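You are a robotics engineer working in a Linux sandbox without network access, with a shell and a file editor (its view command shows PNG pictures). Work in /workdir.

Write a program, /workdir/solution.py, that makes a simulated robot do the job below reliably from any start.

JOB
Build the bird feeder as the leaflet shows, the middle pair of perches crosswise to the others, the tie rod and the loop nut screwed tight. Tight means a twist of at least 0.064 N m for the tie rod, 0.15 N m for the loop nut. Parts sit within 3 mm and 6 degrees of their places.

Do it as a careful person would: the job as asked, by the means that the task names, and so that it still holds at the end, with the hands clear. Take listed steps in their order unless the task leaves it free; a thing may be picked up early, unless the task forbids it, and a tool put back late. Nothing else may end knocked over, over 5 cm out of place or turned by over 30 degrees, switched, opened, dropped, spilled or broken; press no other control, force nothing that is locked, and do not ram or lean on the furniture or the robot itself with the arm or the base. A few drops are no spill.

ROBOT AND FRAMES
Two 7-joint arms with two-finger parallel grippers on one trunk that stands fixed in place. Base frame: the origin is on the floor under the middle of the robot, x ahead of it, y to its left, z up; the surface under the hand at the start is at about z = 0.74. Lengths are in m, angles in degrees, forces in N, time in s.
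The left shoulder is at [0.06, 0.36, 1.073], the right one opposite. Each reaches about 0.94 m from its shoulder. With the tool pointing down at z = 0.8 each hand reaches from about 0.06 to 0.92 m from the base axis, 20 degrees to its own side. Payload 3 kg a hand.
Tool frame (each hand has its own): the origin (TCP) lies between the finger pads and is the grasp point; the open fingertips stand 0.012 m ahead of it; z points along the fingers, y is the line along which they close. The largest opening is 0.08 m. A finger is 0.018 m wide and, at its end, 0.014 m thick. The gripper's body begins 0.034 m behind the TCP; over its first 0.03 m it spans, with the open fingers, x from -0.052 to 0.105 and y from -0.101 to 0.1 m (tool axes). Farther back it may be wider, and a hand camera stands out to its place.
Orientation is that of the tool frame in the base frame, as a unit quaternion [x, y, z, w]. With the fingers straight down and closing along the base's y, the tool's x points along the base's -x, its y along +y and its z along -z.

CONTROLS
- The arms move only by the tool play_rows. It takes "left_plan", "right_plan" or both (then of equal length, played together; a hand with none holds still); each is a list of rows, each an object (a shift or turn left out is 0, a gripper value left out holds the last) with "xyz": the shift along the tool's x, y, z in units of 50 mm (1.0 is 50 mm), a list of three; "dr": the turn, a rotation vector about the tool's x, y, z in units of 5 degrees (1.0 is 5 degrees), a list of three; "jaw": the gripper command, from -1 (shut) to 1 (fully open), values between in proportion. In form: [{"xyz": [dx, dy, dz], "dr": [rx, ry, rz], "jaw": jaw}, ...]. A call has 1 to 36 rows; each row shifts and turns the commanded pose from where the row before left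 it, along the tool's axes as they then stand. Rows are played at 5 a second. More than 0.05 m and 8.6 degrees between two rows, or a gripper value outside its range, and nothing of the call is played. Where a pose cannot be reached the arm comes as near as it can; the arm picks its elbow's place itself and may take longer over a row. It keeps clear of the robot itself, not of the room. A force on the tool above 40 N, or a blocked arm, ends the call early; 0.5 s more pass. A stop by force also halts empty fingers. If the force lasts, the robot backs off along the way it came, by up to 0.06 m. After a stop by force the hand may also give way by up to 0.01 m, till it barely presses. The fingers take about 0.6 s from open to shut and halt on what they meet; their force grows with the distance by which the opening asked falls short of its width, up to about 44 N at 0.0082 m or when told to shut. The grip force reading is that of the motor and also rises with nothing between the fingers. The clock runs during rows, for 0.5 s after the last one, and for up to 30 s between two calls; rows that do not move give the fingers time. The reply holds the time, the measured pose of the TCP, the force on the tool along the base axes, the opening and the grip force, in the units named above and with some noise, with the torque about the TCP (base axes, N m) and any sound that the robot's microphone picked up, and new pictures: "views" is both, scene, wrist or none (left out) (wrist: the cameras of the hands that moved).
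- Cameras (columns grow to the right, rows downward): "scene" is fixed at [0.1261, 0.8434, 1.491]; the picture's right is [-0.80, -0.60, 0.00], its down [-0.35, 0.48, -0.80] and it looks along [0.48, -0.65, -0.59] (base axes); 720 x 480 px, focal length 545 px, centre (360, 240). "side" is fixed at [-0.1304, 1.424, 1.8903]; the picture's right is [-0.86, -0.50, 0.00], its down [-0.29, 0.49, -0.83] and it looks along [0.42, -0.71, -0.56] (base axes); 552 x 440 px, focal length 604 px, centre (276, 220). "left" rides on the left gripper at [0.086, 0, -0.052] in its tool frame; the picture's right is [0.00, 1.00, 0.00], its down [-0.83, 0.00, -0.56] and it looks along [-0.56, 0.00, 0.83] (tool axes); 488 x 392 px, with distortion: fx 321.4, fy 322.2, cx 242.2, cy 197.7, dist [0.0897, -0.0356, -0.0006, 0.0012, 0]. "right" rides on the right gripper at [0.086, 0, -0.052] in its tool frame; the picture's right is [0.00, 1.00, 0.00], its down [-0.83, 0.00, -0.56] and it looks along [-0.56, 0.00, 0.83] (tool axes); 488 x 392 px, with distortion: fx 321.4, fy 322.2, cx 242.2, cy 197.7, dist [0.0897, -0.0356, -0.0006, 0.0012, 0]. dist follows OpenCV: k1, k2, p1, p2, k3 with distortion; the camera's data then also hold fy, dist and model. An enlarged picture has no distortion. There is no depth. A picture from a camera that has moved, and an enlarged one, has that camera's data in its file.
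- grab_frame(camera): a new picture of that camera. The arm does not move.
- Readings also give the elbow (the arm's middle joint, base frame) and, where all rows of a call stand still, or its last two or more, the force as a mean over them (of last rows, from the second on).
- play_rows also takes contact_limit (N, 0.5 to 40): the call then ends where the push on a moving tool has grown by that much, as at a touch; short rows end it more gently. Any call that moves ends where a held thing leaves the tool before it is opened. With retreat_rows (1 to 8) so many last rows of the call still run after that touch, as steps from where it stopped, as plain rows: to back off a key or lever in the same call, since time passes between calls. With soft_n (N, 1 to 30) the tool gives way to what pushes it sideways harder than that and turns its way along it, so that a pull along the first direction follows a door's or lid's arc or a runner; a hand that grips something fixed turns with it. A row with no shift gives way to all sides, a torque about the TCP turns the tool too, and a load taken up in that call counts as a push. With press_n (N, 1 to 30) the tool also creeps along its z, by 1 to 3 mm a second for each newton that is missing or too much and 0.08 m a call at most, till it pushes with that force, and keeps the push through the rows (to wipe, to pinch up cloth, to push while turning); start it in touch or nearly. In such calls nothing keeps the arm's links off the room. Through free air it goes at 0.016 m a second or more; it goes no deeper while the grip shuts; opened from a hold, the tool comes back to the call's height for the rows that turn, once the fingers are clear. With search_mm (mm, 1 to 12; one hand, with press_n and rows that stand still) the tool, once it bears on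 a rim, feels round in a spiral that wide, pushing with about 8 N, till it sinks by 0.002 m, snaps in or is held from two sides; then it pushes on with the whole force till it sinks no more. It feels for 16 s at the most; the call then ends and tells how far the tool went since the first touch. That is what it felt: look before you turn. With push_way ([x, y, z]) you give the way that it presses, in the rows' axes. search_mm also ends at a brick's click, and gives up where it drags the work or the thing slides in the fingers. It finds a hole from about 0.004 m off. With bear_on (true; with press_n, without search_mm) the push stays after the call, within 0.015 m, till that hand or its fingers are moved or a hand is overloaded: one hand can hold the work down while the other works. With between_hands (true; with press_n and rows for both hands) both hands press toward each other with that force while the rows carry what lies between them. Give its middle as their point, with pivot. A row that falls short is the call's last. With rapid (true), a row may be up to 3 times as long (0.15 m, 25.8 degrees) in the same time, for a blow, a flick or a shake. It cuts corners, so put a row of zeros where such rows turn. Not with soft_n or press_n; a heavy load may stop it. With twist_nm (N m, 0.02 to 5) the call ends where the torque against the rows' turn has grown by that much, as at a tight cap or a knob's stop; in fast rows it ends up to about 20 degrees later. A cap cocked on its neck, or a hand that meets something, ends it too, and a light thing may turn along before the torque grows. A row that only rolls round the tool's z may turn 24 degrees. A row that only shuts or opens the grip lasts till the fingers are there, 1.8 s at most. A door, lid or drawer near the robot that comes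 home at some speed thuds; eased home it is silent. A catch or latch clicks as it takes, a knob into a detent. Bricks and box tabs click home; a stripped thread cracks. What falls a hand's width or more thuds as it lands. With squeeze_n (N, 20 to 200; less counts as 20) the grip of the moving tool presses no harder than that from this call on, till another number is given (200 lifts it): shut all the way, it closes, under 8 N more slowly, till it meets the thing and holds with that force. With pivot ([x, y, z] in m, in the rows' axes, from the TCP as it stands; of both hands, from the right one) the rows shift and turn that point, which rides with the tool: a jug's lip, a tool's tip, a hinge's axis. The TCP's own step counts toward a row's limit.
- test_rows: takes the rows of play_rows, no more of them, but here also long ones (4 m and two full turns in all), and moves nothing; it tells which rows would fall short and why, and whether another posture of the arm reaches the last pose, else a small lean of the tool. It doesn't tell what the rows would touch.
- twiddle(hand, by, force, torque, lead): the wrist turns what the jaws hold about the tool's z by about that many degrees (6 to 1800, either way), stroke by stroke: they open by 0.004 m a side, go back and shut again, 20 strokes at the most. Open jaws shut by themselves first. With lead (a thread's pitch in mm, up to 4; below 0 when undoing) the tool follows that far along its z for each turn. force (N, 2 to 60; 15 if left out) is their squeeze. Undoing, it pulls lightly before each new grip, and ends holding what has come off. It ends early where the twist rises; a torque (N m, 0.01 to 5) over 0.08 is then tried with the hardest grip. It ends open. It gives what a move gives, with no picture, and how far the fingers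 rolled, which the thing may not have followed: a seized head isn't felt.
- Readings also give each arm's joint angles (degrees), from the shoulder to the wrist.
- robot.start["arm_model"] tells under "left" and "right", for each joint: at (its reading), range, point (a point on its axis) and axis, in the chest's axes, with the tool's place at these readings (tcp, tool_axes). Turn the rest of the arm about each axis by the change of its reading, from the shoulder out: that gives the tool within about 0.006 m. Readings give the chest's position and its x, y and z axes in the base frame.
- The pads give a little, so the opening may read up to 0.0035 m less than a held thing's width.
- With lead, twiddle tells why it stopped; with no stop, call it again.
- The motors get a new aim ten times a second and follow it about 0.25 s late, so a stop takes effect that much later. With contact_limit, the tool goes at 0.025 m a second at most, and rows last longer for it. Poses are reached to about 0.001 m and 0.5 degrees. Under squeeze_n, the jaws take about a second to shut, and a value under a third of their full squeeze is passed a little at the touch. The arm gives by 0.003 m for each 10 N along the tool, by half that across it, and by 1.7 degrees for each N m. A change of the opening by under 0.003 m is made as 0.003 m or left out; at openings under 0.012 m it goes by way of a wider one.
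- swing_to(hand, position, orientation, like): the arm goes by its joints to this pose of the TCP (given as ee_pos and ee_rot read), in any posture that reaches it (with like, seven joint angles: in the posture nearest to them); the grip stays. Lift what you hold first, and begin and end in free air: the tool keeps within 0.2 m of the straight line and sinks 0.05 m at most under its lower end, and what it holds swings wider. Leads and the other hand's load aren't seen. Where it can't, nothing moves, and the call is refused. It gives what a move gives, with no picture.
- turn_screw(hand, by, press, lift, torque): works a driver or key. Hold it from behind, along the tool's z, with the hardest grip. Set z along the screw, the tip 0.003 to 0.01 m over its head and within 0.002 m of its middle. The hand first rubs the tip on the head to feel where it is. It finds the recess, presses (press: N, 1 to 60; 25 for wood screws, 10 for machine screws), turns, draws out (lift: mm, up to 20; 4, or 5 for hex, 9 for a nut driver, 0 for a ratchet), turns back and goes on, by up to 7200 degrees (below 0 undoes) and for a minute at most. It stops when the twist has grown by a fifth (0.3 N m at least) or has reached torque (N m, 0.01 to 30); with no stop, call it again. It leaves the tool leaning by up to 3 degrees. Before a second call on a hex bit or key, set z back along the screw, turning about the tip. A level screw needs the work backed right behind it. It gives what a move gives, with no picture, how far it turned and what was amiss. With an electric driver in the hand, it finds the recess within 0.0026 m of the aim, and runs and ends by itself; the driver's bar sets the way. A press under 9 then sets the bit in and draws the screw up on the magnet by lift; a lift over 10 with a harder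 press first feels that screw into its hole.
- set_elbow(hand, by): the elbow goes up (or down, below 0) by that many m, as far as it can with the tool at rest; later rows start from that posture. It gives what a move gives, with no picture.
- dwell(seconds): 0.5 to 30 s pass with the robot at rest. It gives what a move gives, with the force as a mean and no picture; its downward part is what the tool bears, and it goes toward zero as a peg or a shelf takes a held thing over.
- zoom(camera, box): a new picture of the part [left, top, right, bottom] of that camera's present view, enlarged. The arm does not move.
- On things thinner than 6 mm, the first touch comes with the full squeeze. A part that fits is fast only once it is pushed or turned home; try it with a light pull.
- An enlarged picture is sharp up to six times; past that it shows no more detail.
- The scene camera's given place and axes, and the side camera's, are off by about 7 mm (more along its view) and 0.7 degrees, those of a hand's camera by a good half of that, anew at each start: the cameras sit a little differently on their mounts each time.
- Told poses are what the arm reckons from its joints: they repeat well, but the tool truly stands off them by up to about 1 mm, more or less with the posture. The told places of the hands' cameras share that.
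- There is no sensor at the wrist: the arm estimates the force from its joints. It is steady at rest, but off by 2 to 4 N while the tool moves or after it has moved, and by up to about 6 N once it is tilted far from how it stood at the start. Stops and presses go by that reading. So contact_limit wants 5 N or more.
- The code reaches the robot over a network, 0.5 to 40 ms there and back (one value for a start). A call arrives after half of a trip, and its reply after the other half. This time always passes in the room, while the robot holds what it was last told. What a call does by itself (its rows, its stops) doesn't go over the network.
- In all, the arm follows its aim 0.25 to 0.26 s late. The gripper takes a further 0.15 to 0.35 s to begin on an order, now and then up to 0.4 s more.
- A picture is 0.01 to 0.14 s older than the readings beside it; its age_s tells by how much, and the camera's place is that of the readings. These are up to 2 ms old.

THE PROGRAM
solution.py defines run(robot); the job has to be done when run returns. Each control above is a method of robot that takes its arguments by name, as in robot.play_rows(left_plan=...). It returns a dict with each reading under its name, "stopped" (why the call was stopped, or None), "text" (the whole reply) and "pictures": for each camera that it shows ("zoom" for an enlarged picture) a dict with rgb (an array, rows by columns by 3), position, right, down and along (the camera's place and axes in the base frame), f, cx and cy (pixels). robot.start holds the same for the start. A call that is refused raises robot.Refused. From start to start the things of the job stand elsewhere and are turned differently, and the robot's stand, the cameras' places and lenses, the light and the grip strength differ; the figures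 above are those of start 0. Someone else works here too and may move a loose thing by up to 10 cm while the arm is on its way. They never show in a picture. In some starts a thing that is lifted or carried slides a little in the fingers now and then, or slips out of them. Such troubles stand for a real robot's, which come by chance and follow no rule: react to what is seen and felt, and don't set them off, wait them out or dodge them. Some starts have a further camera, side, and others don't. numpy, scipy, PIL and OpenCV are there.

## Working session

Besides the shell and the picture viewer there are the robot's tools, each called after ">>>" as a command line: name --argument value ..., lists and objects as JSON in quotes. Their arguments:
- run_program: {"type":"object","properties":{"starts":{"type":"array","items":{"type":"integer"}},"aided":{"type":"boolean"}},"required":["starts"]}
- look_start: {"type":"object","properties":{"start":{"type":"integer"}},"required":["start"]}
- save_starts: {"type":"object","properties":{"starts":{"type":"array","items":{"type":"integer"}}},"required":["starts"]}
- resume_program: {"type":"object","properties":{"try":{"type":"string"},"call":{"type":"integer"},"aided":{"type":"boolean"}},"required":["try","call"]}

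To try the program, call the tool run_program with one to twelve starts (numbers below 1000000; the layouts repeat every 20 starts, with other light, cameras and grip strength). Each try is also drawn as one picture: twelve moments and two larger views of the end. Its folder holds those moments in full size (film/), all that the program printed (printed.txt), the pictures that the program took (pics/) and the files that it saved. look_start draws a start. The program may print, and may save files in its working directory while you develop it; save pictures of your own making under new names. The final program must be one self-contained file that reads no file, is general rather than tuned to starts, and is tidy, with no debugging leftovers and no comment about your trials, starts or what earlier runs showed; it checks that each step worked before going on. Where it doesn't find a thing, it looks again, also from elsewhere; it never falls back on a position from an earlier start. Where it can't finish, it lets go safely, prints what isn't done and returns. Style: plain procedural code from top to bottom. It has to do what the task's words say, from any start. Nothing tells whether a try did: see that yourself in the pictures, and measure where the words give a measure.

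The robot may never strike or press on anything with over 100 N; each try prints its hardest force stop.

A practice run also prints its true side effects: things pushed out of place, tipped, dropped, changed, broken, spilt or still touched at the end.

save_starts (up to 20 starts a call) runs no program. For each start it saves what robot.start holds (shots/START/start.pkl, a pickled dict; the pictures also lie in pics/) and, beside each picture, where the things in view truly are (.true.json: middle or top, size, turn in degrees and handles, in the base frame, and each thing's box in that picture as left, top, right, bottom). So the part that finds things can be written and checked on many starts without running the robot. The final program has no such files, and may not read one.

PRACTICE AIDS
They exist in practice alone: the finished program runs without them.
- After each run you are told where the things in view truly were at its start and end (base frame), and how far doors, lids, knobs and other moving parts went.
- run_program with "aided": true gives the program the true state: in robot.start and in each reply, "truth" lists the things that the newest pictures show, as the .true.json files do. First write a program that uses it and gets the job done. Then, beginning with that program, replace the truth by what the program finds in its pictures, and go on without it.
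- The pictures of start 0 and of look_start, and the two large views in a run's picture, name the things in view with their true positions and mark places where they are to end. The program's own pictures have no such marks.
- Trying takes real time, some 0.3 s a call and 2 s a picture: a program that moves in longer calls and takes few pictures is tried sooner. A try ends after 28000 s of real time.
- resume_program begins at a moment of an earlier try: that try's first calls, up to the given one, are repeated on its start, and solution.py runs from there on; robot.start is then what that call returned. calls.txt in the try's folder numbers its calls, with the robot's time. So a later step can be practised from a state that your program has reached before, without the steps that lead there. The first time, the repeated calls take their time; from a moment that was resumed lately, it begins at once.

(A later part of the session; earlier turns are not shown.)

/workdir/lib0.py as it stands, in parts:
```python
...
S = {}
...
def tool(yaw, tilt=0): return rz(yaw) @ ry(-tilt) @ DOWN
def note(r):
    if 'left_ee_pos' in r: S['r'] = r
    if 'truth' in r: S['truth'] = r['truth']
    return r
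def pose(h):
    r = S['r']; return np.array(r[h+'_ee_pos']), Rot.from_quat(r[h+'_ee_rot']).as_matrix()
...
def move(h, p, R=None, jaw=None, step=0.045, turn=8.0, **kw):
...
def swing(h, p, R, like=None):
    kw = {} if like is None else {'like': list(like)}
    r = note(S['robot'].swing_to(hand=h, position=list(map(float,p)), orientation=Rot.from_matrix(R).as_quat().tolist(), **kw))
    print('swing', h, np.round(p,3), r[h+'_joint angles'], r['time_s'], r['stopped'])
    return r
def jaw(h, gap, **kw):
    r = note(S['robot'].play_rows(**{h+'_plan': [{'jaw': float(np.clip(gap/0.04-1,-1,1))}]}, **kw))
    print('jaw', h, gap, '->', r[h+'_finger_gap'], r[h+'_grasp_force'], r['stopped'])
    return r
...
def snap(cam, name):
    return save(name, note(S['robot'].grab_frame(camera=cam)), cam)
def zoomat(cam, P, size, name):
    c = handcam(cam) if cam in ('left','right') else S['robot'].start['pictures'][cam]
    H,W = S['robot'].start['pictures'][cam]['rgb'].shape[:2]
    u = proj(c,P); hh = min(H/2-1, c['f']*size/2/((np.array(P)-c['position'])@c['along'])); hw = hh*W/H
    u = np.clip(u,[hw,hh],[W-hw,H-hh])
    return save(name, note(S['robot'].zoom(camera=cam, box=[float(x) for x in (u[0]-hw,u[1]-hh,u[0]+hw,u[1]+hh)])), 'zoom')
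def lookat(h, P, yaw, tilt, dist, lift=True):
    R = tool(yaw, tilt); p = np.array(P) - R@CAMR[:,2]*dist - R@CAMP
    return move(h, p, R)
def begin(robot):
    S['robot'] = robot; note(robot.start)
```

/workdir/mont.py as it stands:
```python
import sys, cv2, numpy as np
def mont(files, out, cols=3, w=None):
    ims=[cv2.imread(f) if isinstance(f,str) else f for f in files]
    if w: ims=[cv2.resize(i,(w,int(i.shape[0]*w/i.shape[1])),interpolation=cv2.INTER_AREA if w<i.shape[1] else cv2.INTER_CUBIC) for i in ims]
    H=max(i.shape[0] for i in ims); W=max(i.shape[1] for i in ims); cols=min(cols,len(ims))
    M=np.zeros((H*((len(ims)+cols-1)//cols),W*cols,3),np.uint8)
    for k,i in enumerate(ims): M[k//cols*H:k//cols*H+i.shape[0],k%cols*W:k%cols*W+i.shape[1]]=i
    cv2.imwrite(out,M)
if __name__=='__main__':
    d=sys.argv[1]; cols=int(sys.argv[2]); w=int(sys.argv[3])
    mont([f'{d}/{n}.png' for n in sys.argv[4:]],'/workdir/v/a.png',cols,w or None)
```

View /workdir/v/b.png

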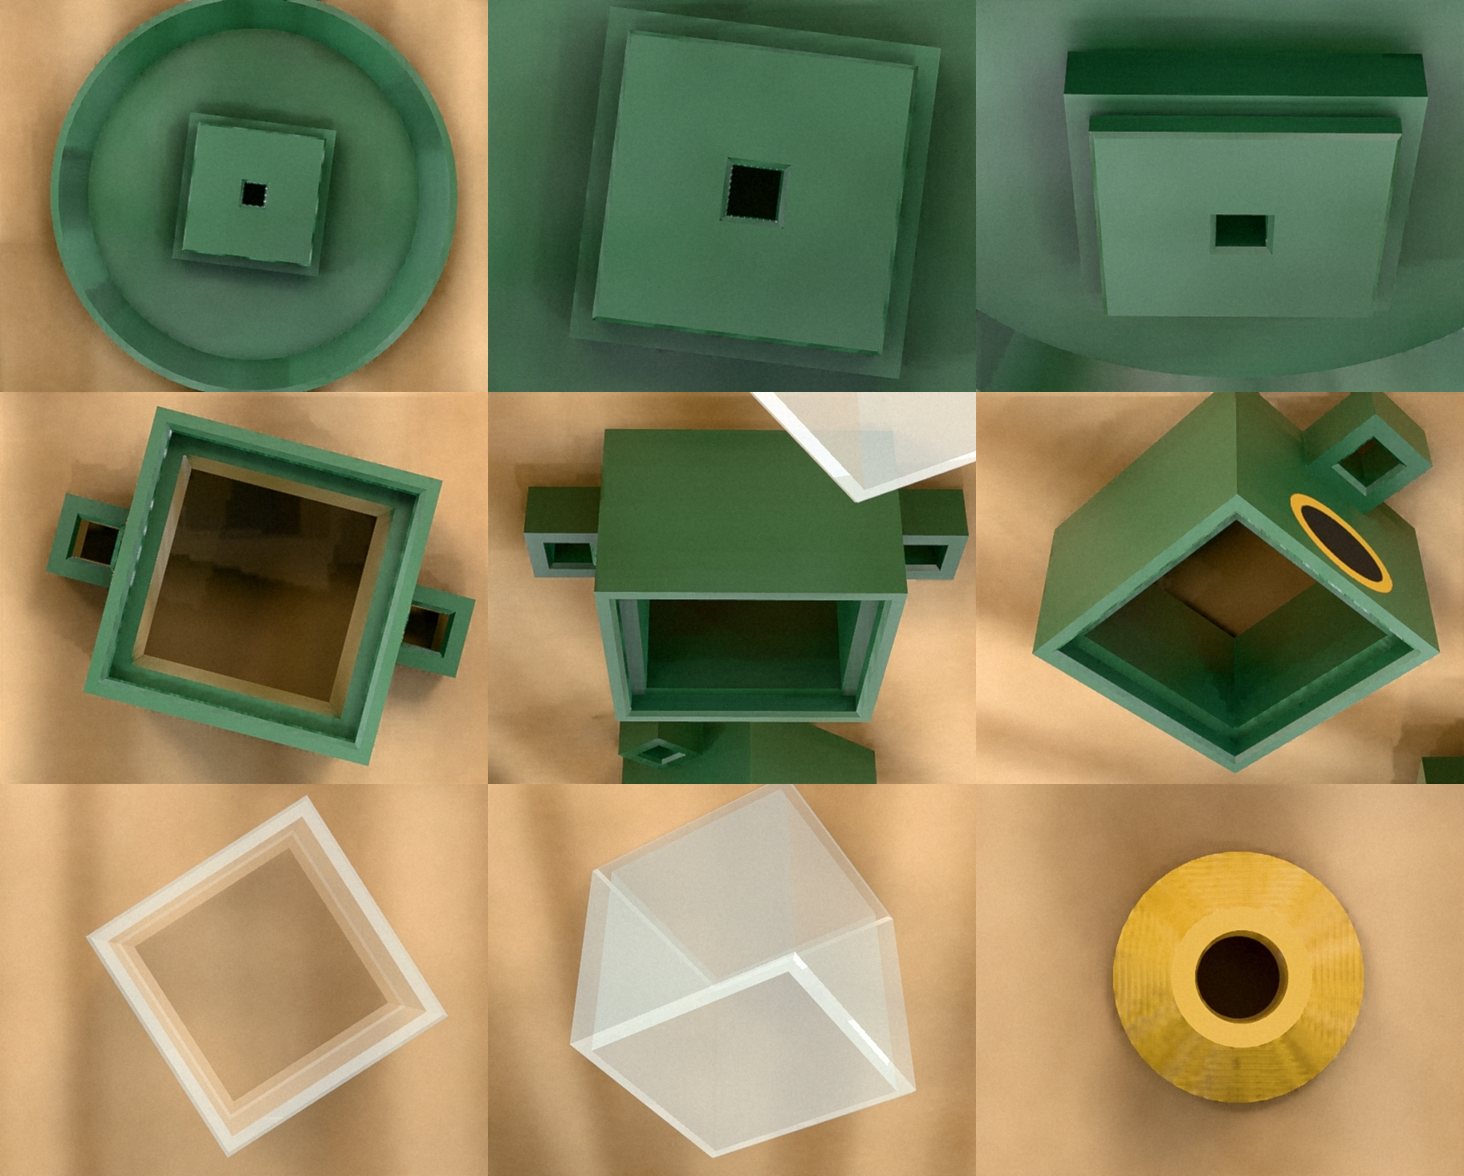

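View /workdir/v/a.png

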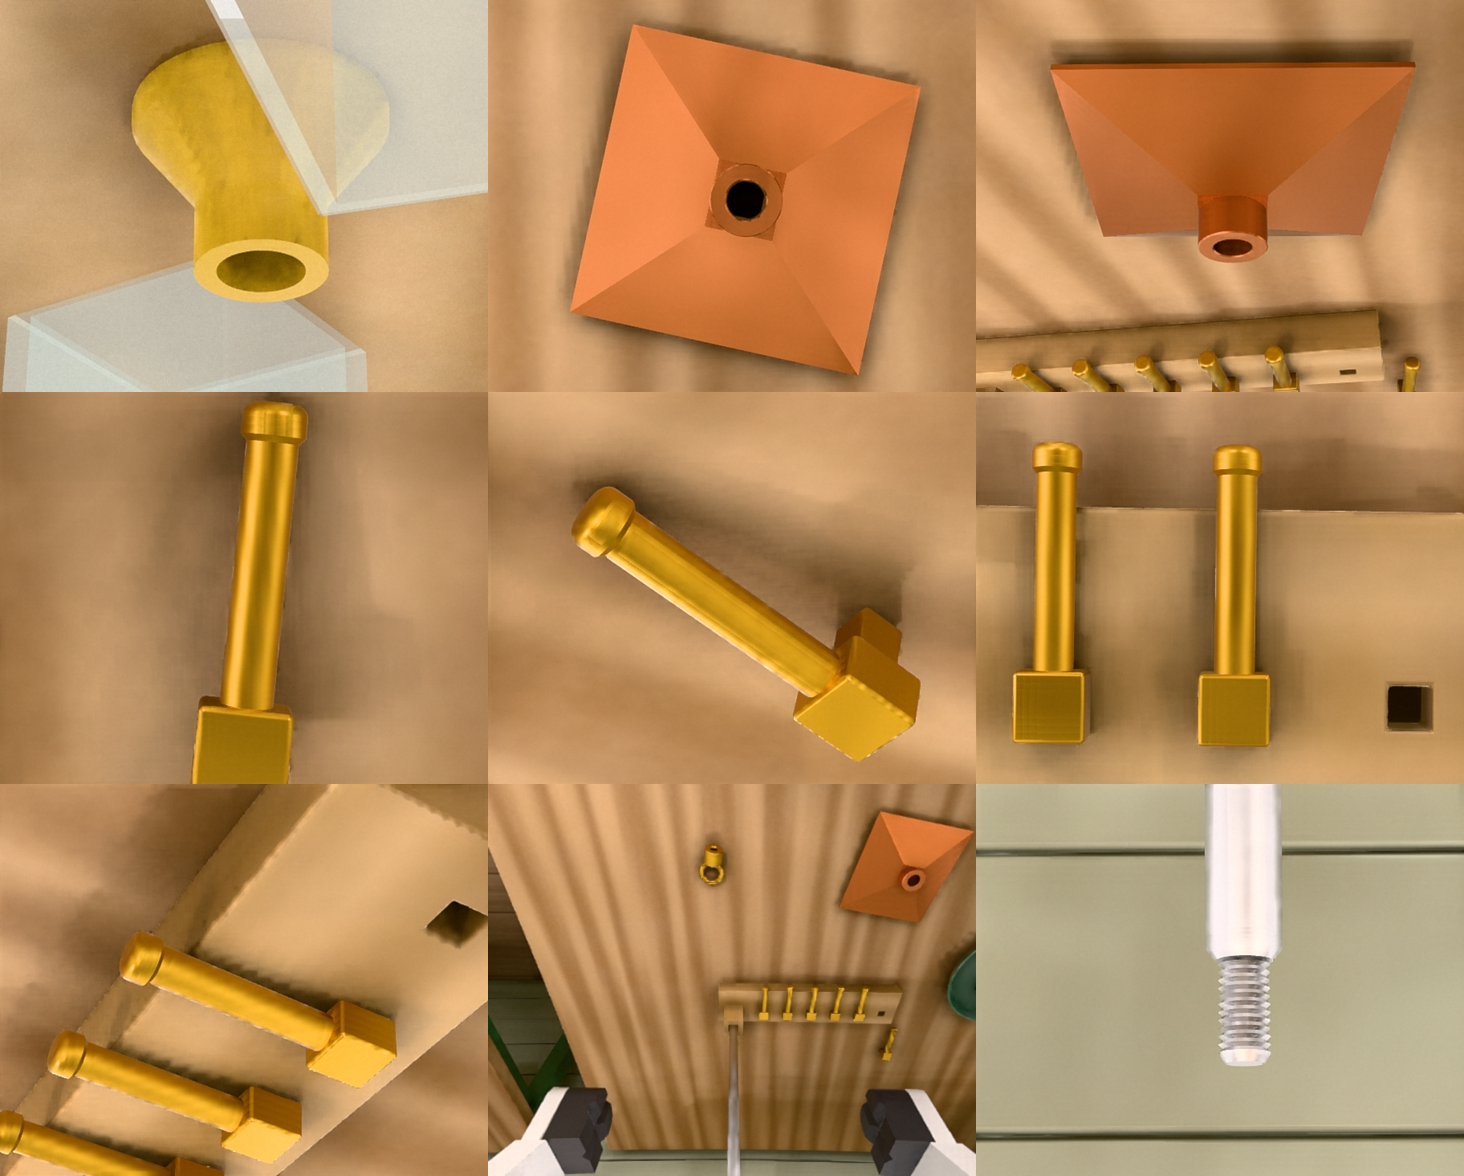

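```bash
cd /workdir; cat > e1.py <<'EOF'
def run(robot):
    begin(robot)
    P=[0.45,-0.385,0.75]
    move('right',[0.45,-0.2,1.13],tool(0))
    move('right',[0.42,-0.36,1.1],tool(0))
    for k,(yaw,tilt,d) in enumerate([(0,-34,0.22),(0,15,0.22),(80,15,0.22)]):
        lookat('right',P,yaw,tilt,d); zoomat('right',P,0.07,f'nut{k}')
    move('right',[0.42,-0.2,1.15],tool(60))
    move('left',[0.45,0.2,1.1],tool(0))
    P=[0.43,0.2,1.2]
    lookat('right',P,90,56,0.42); snap('right','hand0'); zoomat('right',P,0.3,'hand0z'); zoomat('right',[0.41,0.2,1.14],0.15,'hand0zz')
    move('left',[0.45,0.2,1.1],tool(90)); zoomat('right',P,0.3,'hand1z'); zoomat('right',[0.45,0.2,1.12],0.12,'hand1zz')
    move('left',[0.45,0.2,1.1],tool(-90)); zoomat('right',P,0.3,'hand2z')
    move('left',[0.45,0.2,1.1],tool(-180)); zoomat('right',P,0.3,'hand3z')
    move('left',[0.45,0.2,1.1],tool(-90))
    move('left',[0.45,0.2,1.1],tool(0))
    r=move('left',[0.3603,0.382,0.8821],tool(0,25)); print(r['text'])
    r=move('left',[0.45,0.4,1.15],tool(0)); print(r['text'])
    snap('left','fing_open'); jaw('left',0); snap('left','fing_shut')
EOF
cat lib0.py e1.py > solution.py
```

```text
(no output)
```

>>> run_program --starts '[0]'

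```text
start 0: the program ran to its end; ended at 33 s after 28 calls; force stops 0; side effects: none; picture: runs/005_start0/film.png
truly, at the start (base frame, m): feeder dish middle [0.595, 0.028, 0.75], turned 173.0 degrees; seed cone middle [0.492, 0.382, 0.754], turned 149.0 degrees; port block middle [0.38, 0.133, 0.759], turned -79.0 degrees; perch middle [0.73, -0.099, 0.746], turned 173.0 degrees; perch middle [0.632, -0.17, 0.761], turned 179.0 degrees; seed tube middle [0.38, 0.28, 0.765], turned 109.0 degrees; port block middle [0.48, 0.233, 0.759], turned -104.0 degrees; perch middle [0.632, -0.206, 0.761], turned 179.0 degrees; perch middle [0.631, -0.242, 0.761], turned 179.0 degrees; seed tube middle [0.407, 0.404, 0.765], turned 107.0 degrees; port block middle [0.615, 0.203, 0.759], turned -148.0 degrees; perch middle [0.631, -0.278, 0.761], turned 179.0 degrees; perch middle [0.63, -0.314, 0.761], turned 179.0 degrees; seed tube middle [0.571, 0.369, 0.765], turned -57.0 degrees; feeder roof middle [0.448, -0.159, 0.76], turned -12.0 degrees; tie rod middle [0.652, -0.361, 0.888], turned -91.0 degrees
truly, at the end (base frame, m): feeder dish middle [0.595, 0.028, 0.75], turned 173.0 degrees; seed cone middle [0.492, 0.382, 0.754], turned 149.0 degrees; port block middle [0.38, 0.133, 0.759], turned -79.0 degrees; perch middle [0.73, -0.099, 0.746], turned 173.0 degrees; perch middle [0.632, -0.17, 0.761], turned 179.0 degrees; seed tube middle [0.38, 0.28, 0.765], turned 109.0 degrees; port block middle [0.48, 0.233, 0.759], turned -104.0 degrees; perch middle [0.632, -0.206, 0.761], turned 179.0 degrees; perch middle [0.631, -0.242, 0.761], turned 179.0 degrees; seed tube middle [0.407, 0.404, 0.765], turned 107.0 degrees; port block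 middle [0.615, 0.203, 0.759], turned -148.0 degrees; perch middle [0.631, -0.278, 0.761], turned 179.0 degrees; perch middle [0.63, -0.314, 0.761], turned 179.0 degrees; seed tube middle [0.571, 0.369, 0.765], turned -57.0 degrees; feeder roof middle [0.448, -0.159, 0.76], turned -12.0 degrees; tie rod middle [0.652, -0.361, 0.888], turned -91.0 degrees
] err [ 0.  -0.1 -0.3] 0.41 F [-1.3, -1.6, 1.7] gap 0.08 t 16.7 None
move left [0.45 0.2  1.1 ] err [-0.1  0.1  0. ] 0.23 F [0.8, 2.9, -2.6] gap 0.08 t 19.8 None
move left [0.45 0.2  1.1 ] err [0.7 0.8 0.1] 115.77 F [-0.2, 0.6, -2.2] gap 0.08 t 22.4 None
move left [0.45 0.2  1.1 ] err [-0.2  1.1  0.3] 25.3 F [-0.2, 0.8, -2.6] gap 0.08 t 23.1 None
move left [0.45 0.2  1.1 ] err [0.1 2.5 0.5] 115.29 F [0.4, 0.8, -1.8] gap 0.08 t 23.9 None
move left [0.45 0.2  1.1 ] err [0.6 0.1 0.5] 0.41 F [0.5, 0.7, -3.7] gap 0.08 t 28.4 None
move left [0.3603 0.382  0.8821] err [ 19.8 -38.7  47.5] 5.42 F [0.6, 0.4, -1.9] gap 0.08 t 30.1 None
time_s: 30.1
left_ee_pos: [0.3801, 0.3433, 0.9296]
left_ee_rot: [0.001, 0.985, -0.002, 0.17]
left_ft_force: [0.6, 0.4, -1.9]
left_wrist_torque: [0.05, -0.02, -0.09]
left_finger_gap: 0.08
left_grasp_force: 0.1
left_joint angles: [-48.9, -75.5, 76.6, 173.8, 90.0, 63.3, -48.0]
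left_elbow: [-0.0769, 0.0799, 1.1709]
left hand out of reach, approached as far as the arm can: row 6 (row 6: joint 4 at its end (1 is at the shoulder); short by 0.022 m and 2.0 degrees)
right_ee_pos: [0.4296, -0.1284, 1.242]
right_ee_rot: [-0.625, 0.625, 0.329, 0.333]
right_ft_force: [-1.8, 0.2, 1.2]
right_wrist_torque: [-0.08, 0.05, -0.1]
right_finger_gap: 0.08
right_grasp_force: 0.0
right_joint angles: [136.0, 46.3, -142.4, 135.5, 79.7, 101.9, -105.2]
right_elbow: [-0.037, -0.1971, 1.339]
left joints allow a turn about the tool's z of: [160.0, -160.0]
chest position: [-0.0002, -0.0001, 1.073]
chest axes: [[1.0, 0.0001, 0.0], [-0.0001, 1.0, 0.0], [0.0, 0.0, 1.0]]
move left [0.45 0.4  1.15] err [-0.1 -0.9  0.1] 0.47 F [2.2, 0.8, -1.2] gap 0.08 t 31.9 None
time_s: 31.9
left_ee_pos: [0.4499, 0.3991, 1.1501]
left_ee_rot: [-0.002, 1.0, 0.002, -0.003]
left_ft_force: [2.2, 0.8, -1.2]
left_wrist_torque: [-0.25, 0.07, -0.12]
left_finger_gap: 0.08
left_grasp_force: 0.1
left_joint angles: [-80.3, -59.9, 51.4, 132.8, 42.3, 93.2, -45.1]
left_elbow: [0.0821, 0.1051, 1.2761]
right_ee_pos: [0.4298, -0.1285, 1.242]
right_ee_rot: [-0.625, 0.625, 0.329, 0.333]
right_ft_force: [-1.8, -0.4, 0.8]
right_wrist_torque: [-0.05, 0.17, -0.11]
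right_finger_gap: 0.08
right_grasp_force: 0.0
right_joint angles: [136.0, 46.3, -142.5, 135.5, 79.7, 101.9, -105.2]
right_elbow: [-0.037, -0.1971, 1.339]
left joints allow a turn about the tool's z of: [190.0, -180.0]
chest position: [0.0, -0.0001, 1.073]
chest axes: [[1.0, 0.0, -0.0001], [0.0, 1.0, 0.0], [0.0001, 0.0, 1.0]]
jaw left 0 -> 0.0 34.1 None
```

```bash
cd /workdir; python3 mont.py runs/005_start0 3 0 nut0 nut1 nut2 hand0z hand0zz hand1z hand1zz fing_open fing_shut; head -12 runs/005_start0/printed.txt
```

```text
move right [ 0.45 -0.2   1.13] err [-0.2  0.3 -0.6] 0.26 F [0.7, -1.0, 1.1] gap 0.08 t 1.4 None
move right [ 0.42 -0.36  1.1 ] err [ 0.1 -0.3  1.3] 0.4 F [-0.1, -1.0, 0.7] gap 0.08 t 2.7 None
move right [ 0.492  -0.385   0.8788] err [ 0.3 -0.8 -0.6] 0.41 F [0.0, -0.5, 0.9] gap 0.08 t 4.4 None
move right [ 0.3804 -0.385   0.8662] err [-0.4 -0.6 -0. ] 0.39 F [0.2, -0.9, 1.6] gap 0.08 t 8.3 None
move right [ 0.4379 -0.4536  0.8662] err [ 0.9  0.4 -0.3] 0.31 F [-0.4, -1.0, 1.0] gap 0.08 t 10.9 None
move right [ 0.42 -0.2   1.15] err [-0.1 -0.6  0.7] 0.15 F [-0.9, -1.0, 0.6] gap 0.08 t 13.4 None
move left [0.45 0.2  1.1 ] err [-0.4  0.4 -0.5] 0.2 F [0.9, 1.5, -2.5] gap 0.08 t 14.6 None
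move right [ 0.43   -0.1288  1.2418] err [ 0.  -0.1 -0.3] 0.41 F [-1.3, -1.6, 1.7] gap 0.08 t 16.7 None
move left [0.45 0.2  1.1 ] err [-0.1  0.1  0. ] 0.23 F [0.8, 2.9, -2.6] gap 0.08 t 19.8 None
move left [0.45 0.2  1.1 ] err [0.7 0.8 0.1] 115.77 F [-0.2, 0.6, -2.2] gap 0.08 t 22.4 None
move left [0.45 0.2  1.1 ] err [-0.2  1.1  0.3] 25.3 F [-0.2, 0.8, -2.6] gap 0.08 t 23.1 None
move left [0.45 0.2  1.1 ] err [0.1 2.5 0.5] 115.29 F [0.4, 0.8, -1.8] gap 0.08 t 23.9 None
```

View /workdir/v/a.png

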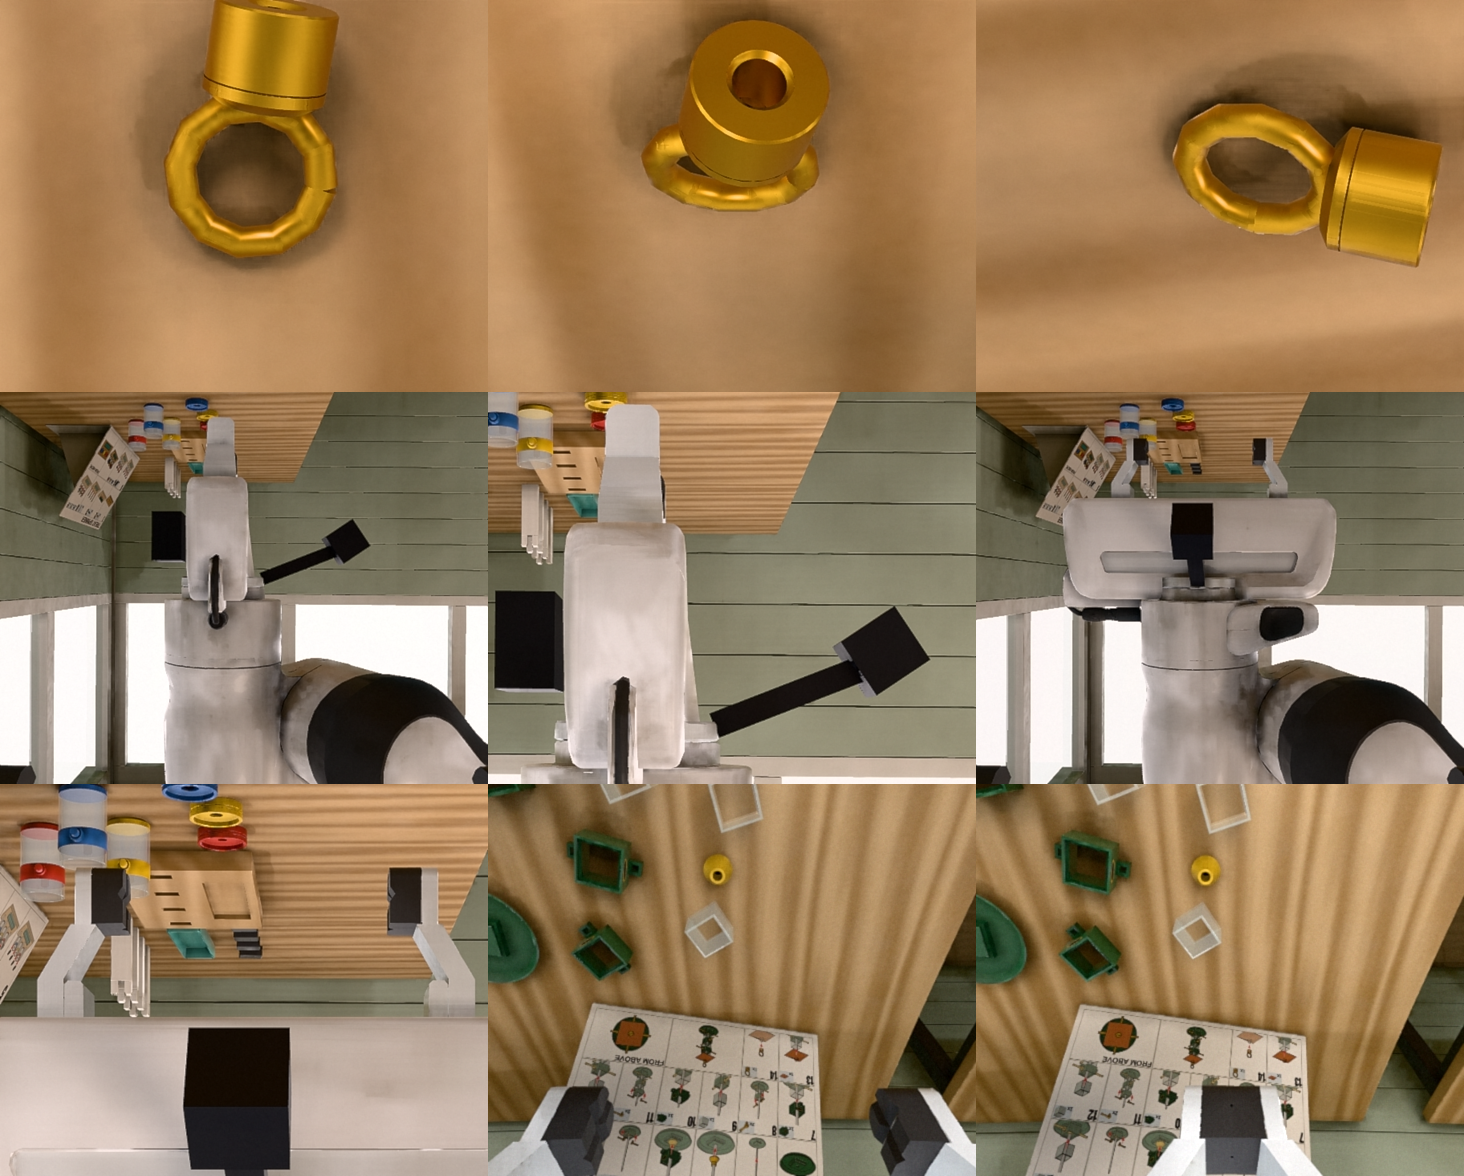

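```bash
cd /workdir; cat > meas.py <<'EOF'
import pickle, numpy as np, cv2
def load(p): return pickle.load(open(p+'.pkl','rb'))
def ray(c,u): 
    d=c['along']+c['right']*(u[0]-c['cx'])/c['f']+c['down']*(u[1]-c['cy'])/c['f']; return d
def hit(c,u,axis,val):
    d=ray(c,u); return c['position']+d*(val-c['position'][axis])/d[axis]
def proj(c,P):
    d=np.array(P)-c['position']
    return np.stack([c['cx']+c['f']*(d@c['right'])/(d@c['along']), c['cy']+c['f']*(d@c['down'])/(d@c['along'])],-1)
def ortho(c,O,X,Y,xr,yr,ppm=5,grid=10):
    xs=np.arange(xr[0]*ppm,xr[1]*ppm)/ppm; ys=np.arange(yr[1]*ppm,yr[0]*ppm,-1)/ppm
    P=np.array(O)+xs[None,:,None]*np.array(X)/1000+ys[:,None,None]*np.array(Y)/1000
    u=proj(c,P).astype(np.float32)-0.5
    im=cv2.remap(c['rgb'][:,:,::-1],u[...,0],u[...,1],cv2.INTER_CUBIC)
    ov=im.copy()
    for x in range(int(np.ceil(xr[0]/grid))*grid,xr[1],grid):
        k=int((x-xr[0])*ppm); cv2.line(ov,(k,0),(k,im.shape[0]),(255,255,0),1); cv2.putText(im,str(x),(k+1,10),0,0.33,(0,0,255)); cv2.putText(ov,str(x),(k+1,10),0,0.33,(0,0,255))
    for y in range(int(np.ceil(yr[0]/grid))*grid,yr[1],grid):
        k=int((yr[1]-y)*ppm); cv2.line(ov,(0,k),(im.shape[1],k),(255,255,0),1); cv2.putText(im,str(y),(1,k-1),0,0.33,(0,0,255)); cv2.putText(ov,str(y),(1,k-1),0,0.33,(0,0,255))
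    return cv2.addWeighted(im,0.6,ov,0.4,0)
EOF
python3 -c "
from meas import *
from mont import mont
c=load('runs/005_start0/hand0z'); a=ortho(c,[0.45,0.2,1.1],[-1,0,0],[0,0,1],(-70,130),(-25,200),3.5)
c=load('runs/005_start0/hand1z'); b=ortho(c,[0.45,0.2,1.1],[-1,0,0],[0,0,1],(-115,115),(-25,200),3.5)
mont([a,b],'v/a.png',2)
"
```

```text
(no output)
```

View /workdir/v/a.png

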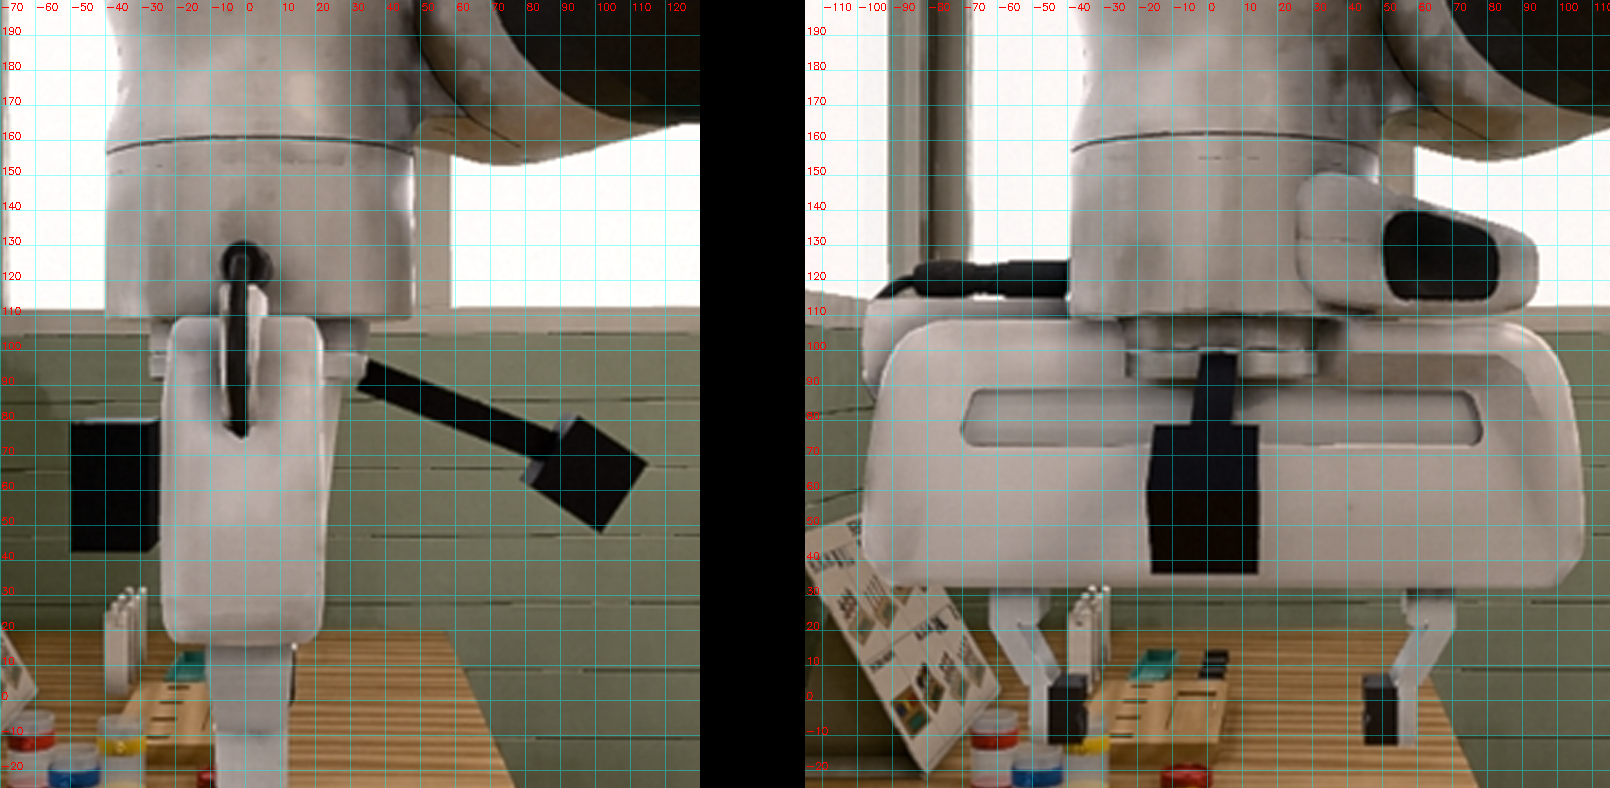

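```bash
cd /workdir
cat > kin0.py <<'EOF'
def skew(a): return np.array([[0,-a[2],a[1]],[a[2],0,-a[0]],[-a[1],a[0],0]])
def setup_arms(start):
    for h in ('left','right'):
        m=start['arm_model'][h]; C=np.array(start['chest axes']).T; c=np.array(start['chest position'])
        ax=np.array(m['axis'])@C.T; ax/=np.linalg.norm(ax,axis=1)[:,None]
        S['arm',h]=dict(at=np.radians(m['at']),lim=np.radians(m['range']),ax=ax,pt=np.array(m['point'])@C.T+c,tcp=C@np.array(m['tcp'])+c,R=C@np.array(m['tool_axes']).T)
def fk(h,q):
    m=S['arm',h]; R=np.eye(3); t=np.zeros(3); ax=[]; pt=[]
    for i in range(7):
        ax.append(R@m['ax'][i]); pt.append(R@m['pt'][i]+t)
        K=skew(m['ax'][i]); d=q[i]-m['at'][i]; Q=np.eye(3)+np.sin(d)*K+(1-np.cos(d))*K@K
        t=t+R@(m['pt'][i]-Q@m['pt'][i]); R=R@Q
    return R@m['tcp']+t,R@m['R'],np.array(ax),np.array(pt)
def ik(h,p,R,q,n=60):
    q=np.array(q,float); lim=S['arm',h]['lim']
    for _ in range(n):
        P,Q,ax,pt=fk(h,q); e=np.r_[p-P,0.3*Rot.from_matrix(R@Q.T).as_rotvec()]
        if np.abs(e).max()<1e-5: break
        J=np.vstack([np.cross(ax,P-pt).T,0.3*ax.T]); d=J.T@np.linalg.solve(J@J.T+1e-4*np.eye(6),e)
        q=np.clip(q+d*min(1,0.3/np.abs(d).max()),lim[:,0]+0.03,lim[:,1]-0.03)
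    return q,np.abs(e).max()
def joints(h): return np.radians(S['r'][h+'_joint angles'])
def things(name): return [t for t in S['truth']['things' ] if t['name']==name] if isinstance(S['truth'],dict) else [t for t in S['truth'] if t['name']==name]
def extra(r): print('   ', [l for l in r['text'].split('\n') if not l.startswith(('left_','right_','chest','time_s'))], {h:(r.get(h+'_ft_force'),r.get(h+'_wrist_torque'),r.get(h+'_ee_pos')) for h in ('right',)})
EOF
cat > e1.py <<'EOF'
def run(robot):
    begin(robot); setup_arms(robot.start)
    # swing test
    for p,R,dq in [([0.5,0.25,1.1],tool(-60,30),0),([0.5,0.25,1.1],tool(-60,30),0.5),([0.5,0.25,1.1],tool(-60,30),-0.5)]:
        q0=joints('left'); q0[0]+=dq; q0[2]-=dq
        q,e=ik('left',np.array(p),R,q0); print(np.degrees(q).round(1),e)
        r=swing('left',p,R,np.degrees(q)); extra(r); P,Q,_,_=fk('left',joints('left')); print((P-pose('left')[0])*1000, (np.array(p)-pose('left')[0])*1000)
    lookat('left',[0.595,0.028,0.775],-80,25,0.22)
    move('right',[0.652,-0.361,1.1],tool(0),jaw=0)
    move('right',[0.652,-0.361,1.004],tool(0),step=0.02)
    jaw('right',0); snap('right','held0')
    move('right',[0.652,-0.361,1.08],tool(0),step=0.02)
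    snap('right','held1'); p,R=pose('right'); zoomat('right',p+R[:,2]*0.26,0.06,'held2')
    move('right',[0.595,0.028,1.08],tool(0))
    move('right',[0.595,0.028,1.03],tool(0),step=0.02)
    zoomat('right',[0.595,0.028,0.765],0.07,'over0'); zoomat('left',[0.595,0.028,0.77],0.07,'over1'); print(things('tie rod'))
EOF
cat lib0.py kin0.py e1.py > solution.py
```

```text
(no output)
```

>>> run_program --starts '[0]' --aided true

```text
start 0: the program ran to its end; ended at 18 s after 15 calls; force stops 0; side effects: bf rod is still touched; picture: runs/006_start0/film.png
truly, at the start (base frame, m): feeder dish middle [0.595, 0.028, 0.75], turned 173.0 degrees; seed cone middle [0.492, 0.382, 0.754], turned 149.0 degrees; port block middle [0.38, 0.133, 0.759], turned -79.0 degrees; perch middle [0.73, -0.099, 0.746], turned 173.0 degrees; perch middle [0.632, -0.17, 0.761], turned 179.0 degrees; seed tube middle [0.38, 0.28, 0.765], turned 109.0 degrees; port block middle [0.48, 0.233, 0.759], turned -104.0 degrees; perch middle [0.632, -0.206, 0.761], turned 179.0 degrees; perch middle [0.631, -0.242, 0.761], turned 179.0 degrees; seed tube middle [0.407, 0.404, 0.765], turned 107.0 degrees; port block middle [0.615, 0.203, 0.759], turned -148.0 degrees; perch middle [0.631, -0.278, 0.761], turned 179.0 degrees; perch middle [0.63, -0.314, 0.761], turned 179.0 degrees; seed tube middle [0.571, 0.369, 0.765], turned -57.0 degrees; feeder roof middle [0.448, -0.159, 0.76], turned -12.0 degrees; tie rod middle [0.652, -0.361, 0.888], turned -91.0 degrees
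truly, at the end (base frame, m): feeder dish middle [0.595, 0.028, 0.75], turned 173.0 degrees; seed cone middle [0.492, 0.382, 0.754], turned 149.0 degrees; port block middle [0.38, 0.133, 0.759], turned -79.0 degrees; perch middle [0.73, -0.099, 0.746], turned 173.0 degrees; perch middle [0.632, -0.17, 0.761], turned 179.0 degrees; seed tube middle [0.38, 0.28, 0.765], turned 109.0 degrees; port block middle [0.48, 0.233, 0.759], turned -104.0 degrees; perch middle [0.632, -0.206, 0.761], turned 179.0 degrees; perch middle [0.631, -0.242, 0.761], turned 179.0 degrees; seed tube middle [0.407, 0.404, 0.765], turned 107.0 degrees; port block middle [0.615, 0.203, 0.759], turned -148.0 degrees; perch middle [0.631, -0.278, 0.761], turned 179.0 degrees; perch middle [0.63, -0.314, 0.761], turned 179.0 degrees; seed tube middle [0.571, 0.369, 0.765], turned -57.0 degrees; feeder roof middle [0.448, -0.159, 0.76], turned -12.0 degrees; tie rod middle [0.596, 0.028, 0.914], turned -91.0 degrees
[ 26.2 -27.5 -17.  147.9  23.   41.  -65.5] 6.253049594784343e-08
swing left [0.5  0.25 1.1 ] [26.0, -27.4, -16.7, 147.8, 23.1, 41.1, -65.5] 2.7 None
    [] {'right': ([0.5, -0.2, 0.4], [-0.09, 0.21, 0.09], [0.5997, -0.201, 1.1501])}
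[ 0.22936886 -0.67123328  0.40916541] [0.1 0.3 0. ]
[ 42.9 -31.6 -33.2 148.6   9.   38.6 -55.3] 2.965383271713584e-07
swing left [0.5  0.25 1.1 ] [41.7, -31.1, -32.0, 148.5, 10.1, 38.9, -56.1] 3.9 None
    [] {'right': ([1.1, -0.8, 0.6], [-0.01, 0.31, 0.04], [0.5998, -0.2011, 1.1501])}
[-0.22969894 -0.12654703 -0.24117854] [-0.1 -0.1 -0.1]
[ 22.8 -27.  -13.8 147.7  25.3  41.7 -67.2] 1.0031870146103649e-07
swing left [0.5  0.25 1.1 ] [23.0, -27.0, -14.0, 147.7, 25.0, 41.7, -66.9] 5.2 None
    [] {'right': ([1.6, -1.3, 0.9], [0.09, 0.41, 0.12], [0.5997, -0.2012, 1.1501])}
[ 0.28175675  0.30667099 -0.2952555 ] [ 0.3  0.1 -0.1]
move left [0.5796 0.1154 0.8773] err [0.7 0.6 0.3] 0.32 F [1.2, 0.6, -1.7] gap 0.08 t 7.8 None
move right [ 0.652 -0.361  1.1  ] err [ 0.4  0.9 -0.1] 0.0 F [-0.2, -1.0, -0.9] gap 0.04 t 9.9 None
move right [ 0.652 -0.361  1.004] err [-0.7 -1.4  0.4] 0.0 F [0.5, -0.1, -0.6] gap 0.04 t 12.2 None
jaw right 0 -> 0.0119 43.7 None
move right [ 0.652 -0.361  1.08 ] err [0.6 0.1 0.1] 0.0 F [0.8, -1.3, 0.6] gap 0.0119 t 14.7 None
move right [0.595 0.028 1.08 ] err [ 0.   0.1 -0.2] 0.11 F [0.2, -0.6, -0.9] gap 0.0119 t 17.1 None
move right [0.595 0.028 1.03 ] err [-0.4 -0.2  0.2] 0.11 F [0.3, 1.3, 2.2] gap 0.0119 t 18.2 None
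[{'name': 'tie rod', 'centre': [0.596, 0.028, 0.914], 'size': [0.012, 0.012, 0.288], 'yaw': -91.0, 'tilt': 0, 'foot_top_z': [0.77, 1.057]}]
```

```bash
cd /workdir; python3 mont.py runs/006_start0 4 400 held0 held2 over0 over1
```

```text
(no output)
```

View /workdir/v/a.png

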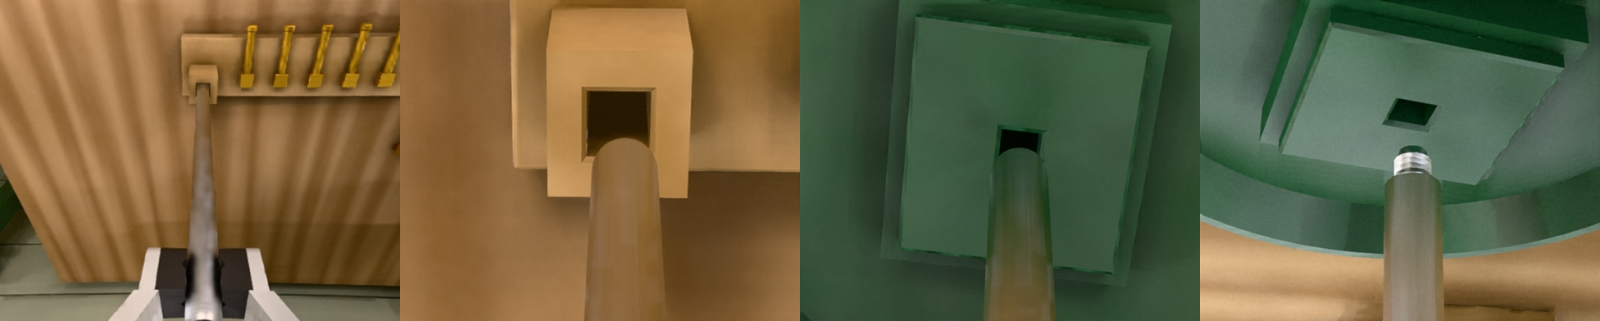

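```bash
cd /workdir; cat > e1.py <<'EOF'
def tr(*names):
    S['truth']=None; note(S['robot'].grab_frame(camera='side'))
    for n in names: print('  T',[(t['centre'],t['yaw'],t['tilt'],t['foot_top_z']) for t in things(n)])
def run(robot):
    S['robot']=robot; note(robot.dwell(seconds=0.5)); print(list(robot.start))
    r=move('right',[0.5945,0.028,1.012],tool(0),step=0.002,contact_limit=5); extra(r); tr('tie rod','feeder dish')
    for k in range(5):
        r=note(robot.twiddle(hand='right',by=360,force=15,torque=0.08,lead=1.25)); extra(r); print(r['stopped'],r['time_s'],pose('right')[0],r['right_finger_gap'],r['right_joint angles']); tr('tie rod','feeder dish')
EOF
cat lib0.py kin0.py e1.py > solution.py
```

```text
(no output)
```

>>> resume_program --try "runs/006_start0" --call 15 --aided true

```text
start 0: the program ran to its end; ended at 31 s after 13 calls; force stops 0; side effects: bf rod is still touched; picture: runs/007_start0/film.png
truly, at the start (base frame, m): feeder dish middle [0.595, 0.028, 0.75], turned 173.0 degrees; seed cone middle [0.492, 0.382, 0.754], turned 149.0 degrees; port block middle [0.38, 0.133, 0.759], turned -79.0 degrees; perch middle [0.73, -0.099, 0.746], turned 173.0 degrees; perch middle [0.632, -0.17, 0.761], turned 179.0 degrees; seed tube middle [0.38, 0.28, 0.765], turned 109.0 degrees; port block middle [0.48, 0.233, 0.759], turned -104.0 degrees; perch middle [0.632, -0.206, 0.761], turned 179.0 degrees; perch middle [0.631, -0.242, 0.761], turned 179.0 degrees; seed tube middle [0.407, 0.404, 0.765], turned 107.0 degrees; port block middle [0.615, 0.203, 0.759], turned -148.0 degrees; perch middle [0.631, -0.278, 0.761], turned 179.0 degrees; perch middle [0.63, -0.314, 0.761], turned 179.0 degrees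; seed tube middle [0.571, 0.369, 0.765], turned -57.0 degrees; feeder roof middle [0.448, -0.159, 0.76], turned -12.0 degrees; tie rod middle [0.652, -0.361, 0.888], turned -91.0 degrees
truly, at the end (base frame, m): feeder dish middle [0.595, 0.028, 0.75], turned 173.0 degrees; seed cone middle [0.492, 0.382, 0.754], turned 149.0 degrees; port block middle [0.38, 0.133, 0.759], turned -79.0 degrees; perch middle [0.73, -0.099, 0.746], turned 173.0 degrees; perch middle [0.632, -0.17, 0.761], turned 179.0 degrees; seed tube middle [0.38, 0.28, 0.765], turned 109.0 degrees; port block middle [0.48, 0.233, 0.759], turned -104.0 degrees; perch middle [0.632, -0.206, 0.761], turned 179.0 degrees; perch middle [0.631, -0.242, 0.761], turned 179.0 degrees; seed tube middle [0.407, 0.404, 0.765], turned 107.0 degrees; port block middle [0.615, 0.203, 0.759], turned -148.0 degrees; perch middle [0.631, -0.278, 0.761], turned 179.0 degrees; perch middle [0.63, -0.314, 0.761], turned 179.0 degrees; seed tube middle [0.571, 0.369, 0.765], turned -57.0 degrees; feeder roof middle [0.448, -0.159, 0.76], turned -12.0 degrees; tie rod middle [0.595, 0.028, 0.904], turned -91.0 degrees
[-2.6, 1.3, 1.3] gap 0.0119 t 21.2 stopped in row 7 (right hand): the force on the tool changed by as much as was asked; the commanded pose now lies on the row's line, as far along as the tool got
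    ["right joints allow a turn about the tool's z of: [0.0, 0.0]", "stopped in row 7 (right hand): the force on the tool changed by as much as was asked; the commanded pose now lies on the row's line, as far along as the tool got"] {'right': ([-2.6, 1.3, 1.3], [-0.21, 0.18, 0.08], [0.5947, 0.0283, 1.0199])}
  T [([0.595, 0.028, 0.903], -91.0, 0, [0.76, 1.047])]
  T [([0.595, 0.029, 0.75], 173.0, 0, [0.74, 0.76])]
    ['fingers rolled: 0.0', 'strokes: 0', 'stopped: the wrist has no room to roll'] {'right': ([-1.8, 1.7, 0.9], [-0.24, 0.27, 0.05], [0.5947, 0.0281, 1.0199])}
the wrist has no room to roll 23.2 [0.5947 0.0281 1.0199] 0.0119 [25.5, 22.5, 12.2, 96.0, -5.3, 62.0, 39.2]
  T [([0.595, 0.028, 0.904], -91.0, 0, [0.76, 1.047])]
  T [([0.595, 0.029, 0.75], 173.0, 0, [0.74, 0.76])]
    ['fingers rolled: 0.0', 'strokes: 0', 'stopped: the wrist has no room to roll'] {'right': ([-1.8, 1.7, 0.8], [-0.24, 0.27, 0.05], [0.5947, 0.0281, 1.0199])}
the wrist has no room to roll 25.3 [0.5947 0.0281 1.0199] 0.0119 [25.5, 22.5, 12.2, 96.0, -5.3, 62.0, 39.2]
  T [([0.595, 0.028, 0.904], -91.0, 0, [0.76, 1.047])]
  T [([0.595, 0.029, 0.75], 173.0, 0, [0.74, 0.76])]
    ['fingers rolled: 0.0', 'strokes: 0', 'stopped: the wrist has no room to roll'] {'right': ([-1.7, 1.5, 0.9], [-0.25, 0.25, 0.04], [0.5945, 0.0283, 1.0199])}
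the wrist has no room to roll 27.3 [0.5945 0.0283 1.0199] 0.0119 [25.5, 22.4, 12.2, 96.1, -5.3, 62.0, 39.3]
  T [([0.595, 0.028, 0.903], -91.0, 0, [0.76, 1.047])]
  T [([0.595, 0.029, 0.75], 173.0, 0, [0.74, 0.76])]
    ['fingers rolled: 0.0', 'strokes: 0', 'stopped: the wrist has no room to roll'] {'right': ([-1.8, 1.5, 0.9], [-0.25, 0.26, 0.04], [0.5945, 0.0283, 1.0199])}
the wrist has no room to roll 29.4 [0.5945 0.0283 1.0199] 0.0119 [25.5, 22.4, 12.2, 96.1, -5.3, 62.0, 39.3]
  T [([0.595, 0.028, 0.903], -91.0, 0, [0.76, 1.047])]
  T [([0.595, 0.029, 0.75], 173.0, 0, [0.74, 0.76])]
    ['fingers rolled: 0.0', 'strokes: 0', 'stopped: the wrist has no room to roll'] {'right': ([-0.7, 1.8, 0.8], [-0.23, 0.36, 0.12], [0.5946, 0.0281, 1.0199])}
the wrist has no room to roll 31.4 [0.5946 0.0281 1.0199] 0.0119 [25.5, 22.4, 12.2, 96.1, -5.3, 62.0, 39.2]
  T [([0.595, 0.028, 0.904], -91.0, 0, [0.76, 1.047])]
  T [([0.595, 0.028, 0.75], 173.0, 0, [0.74, 0.76])]
```

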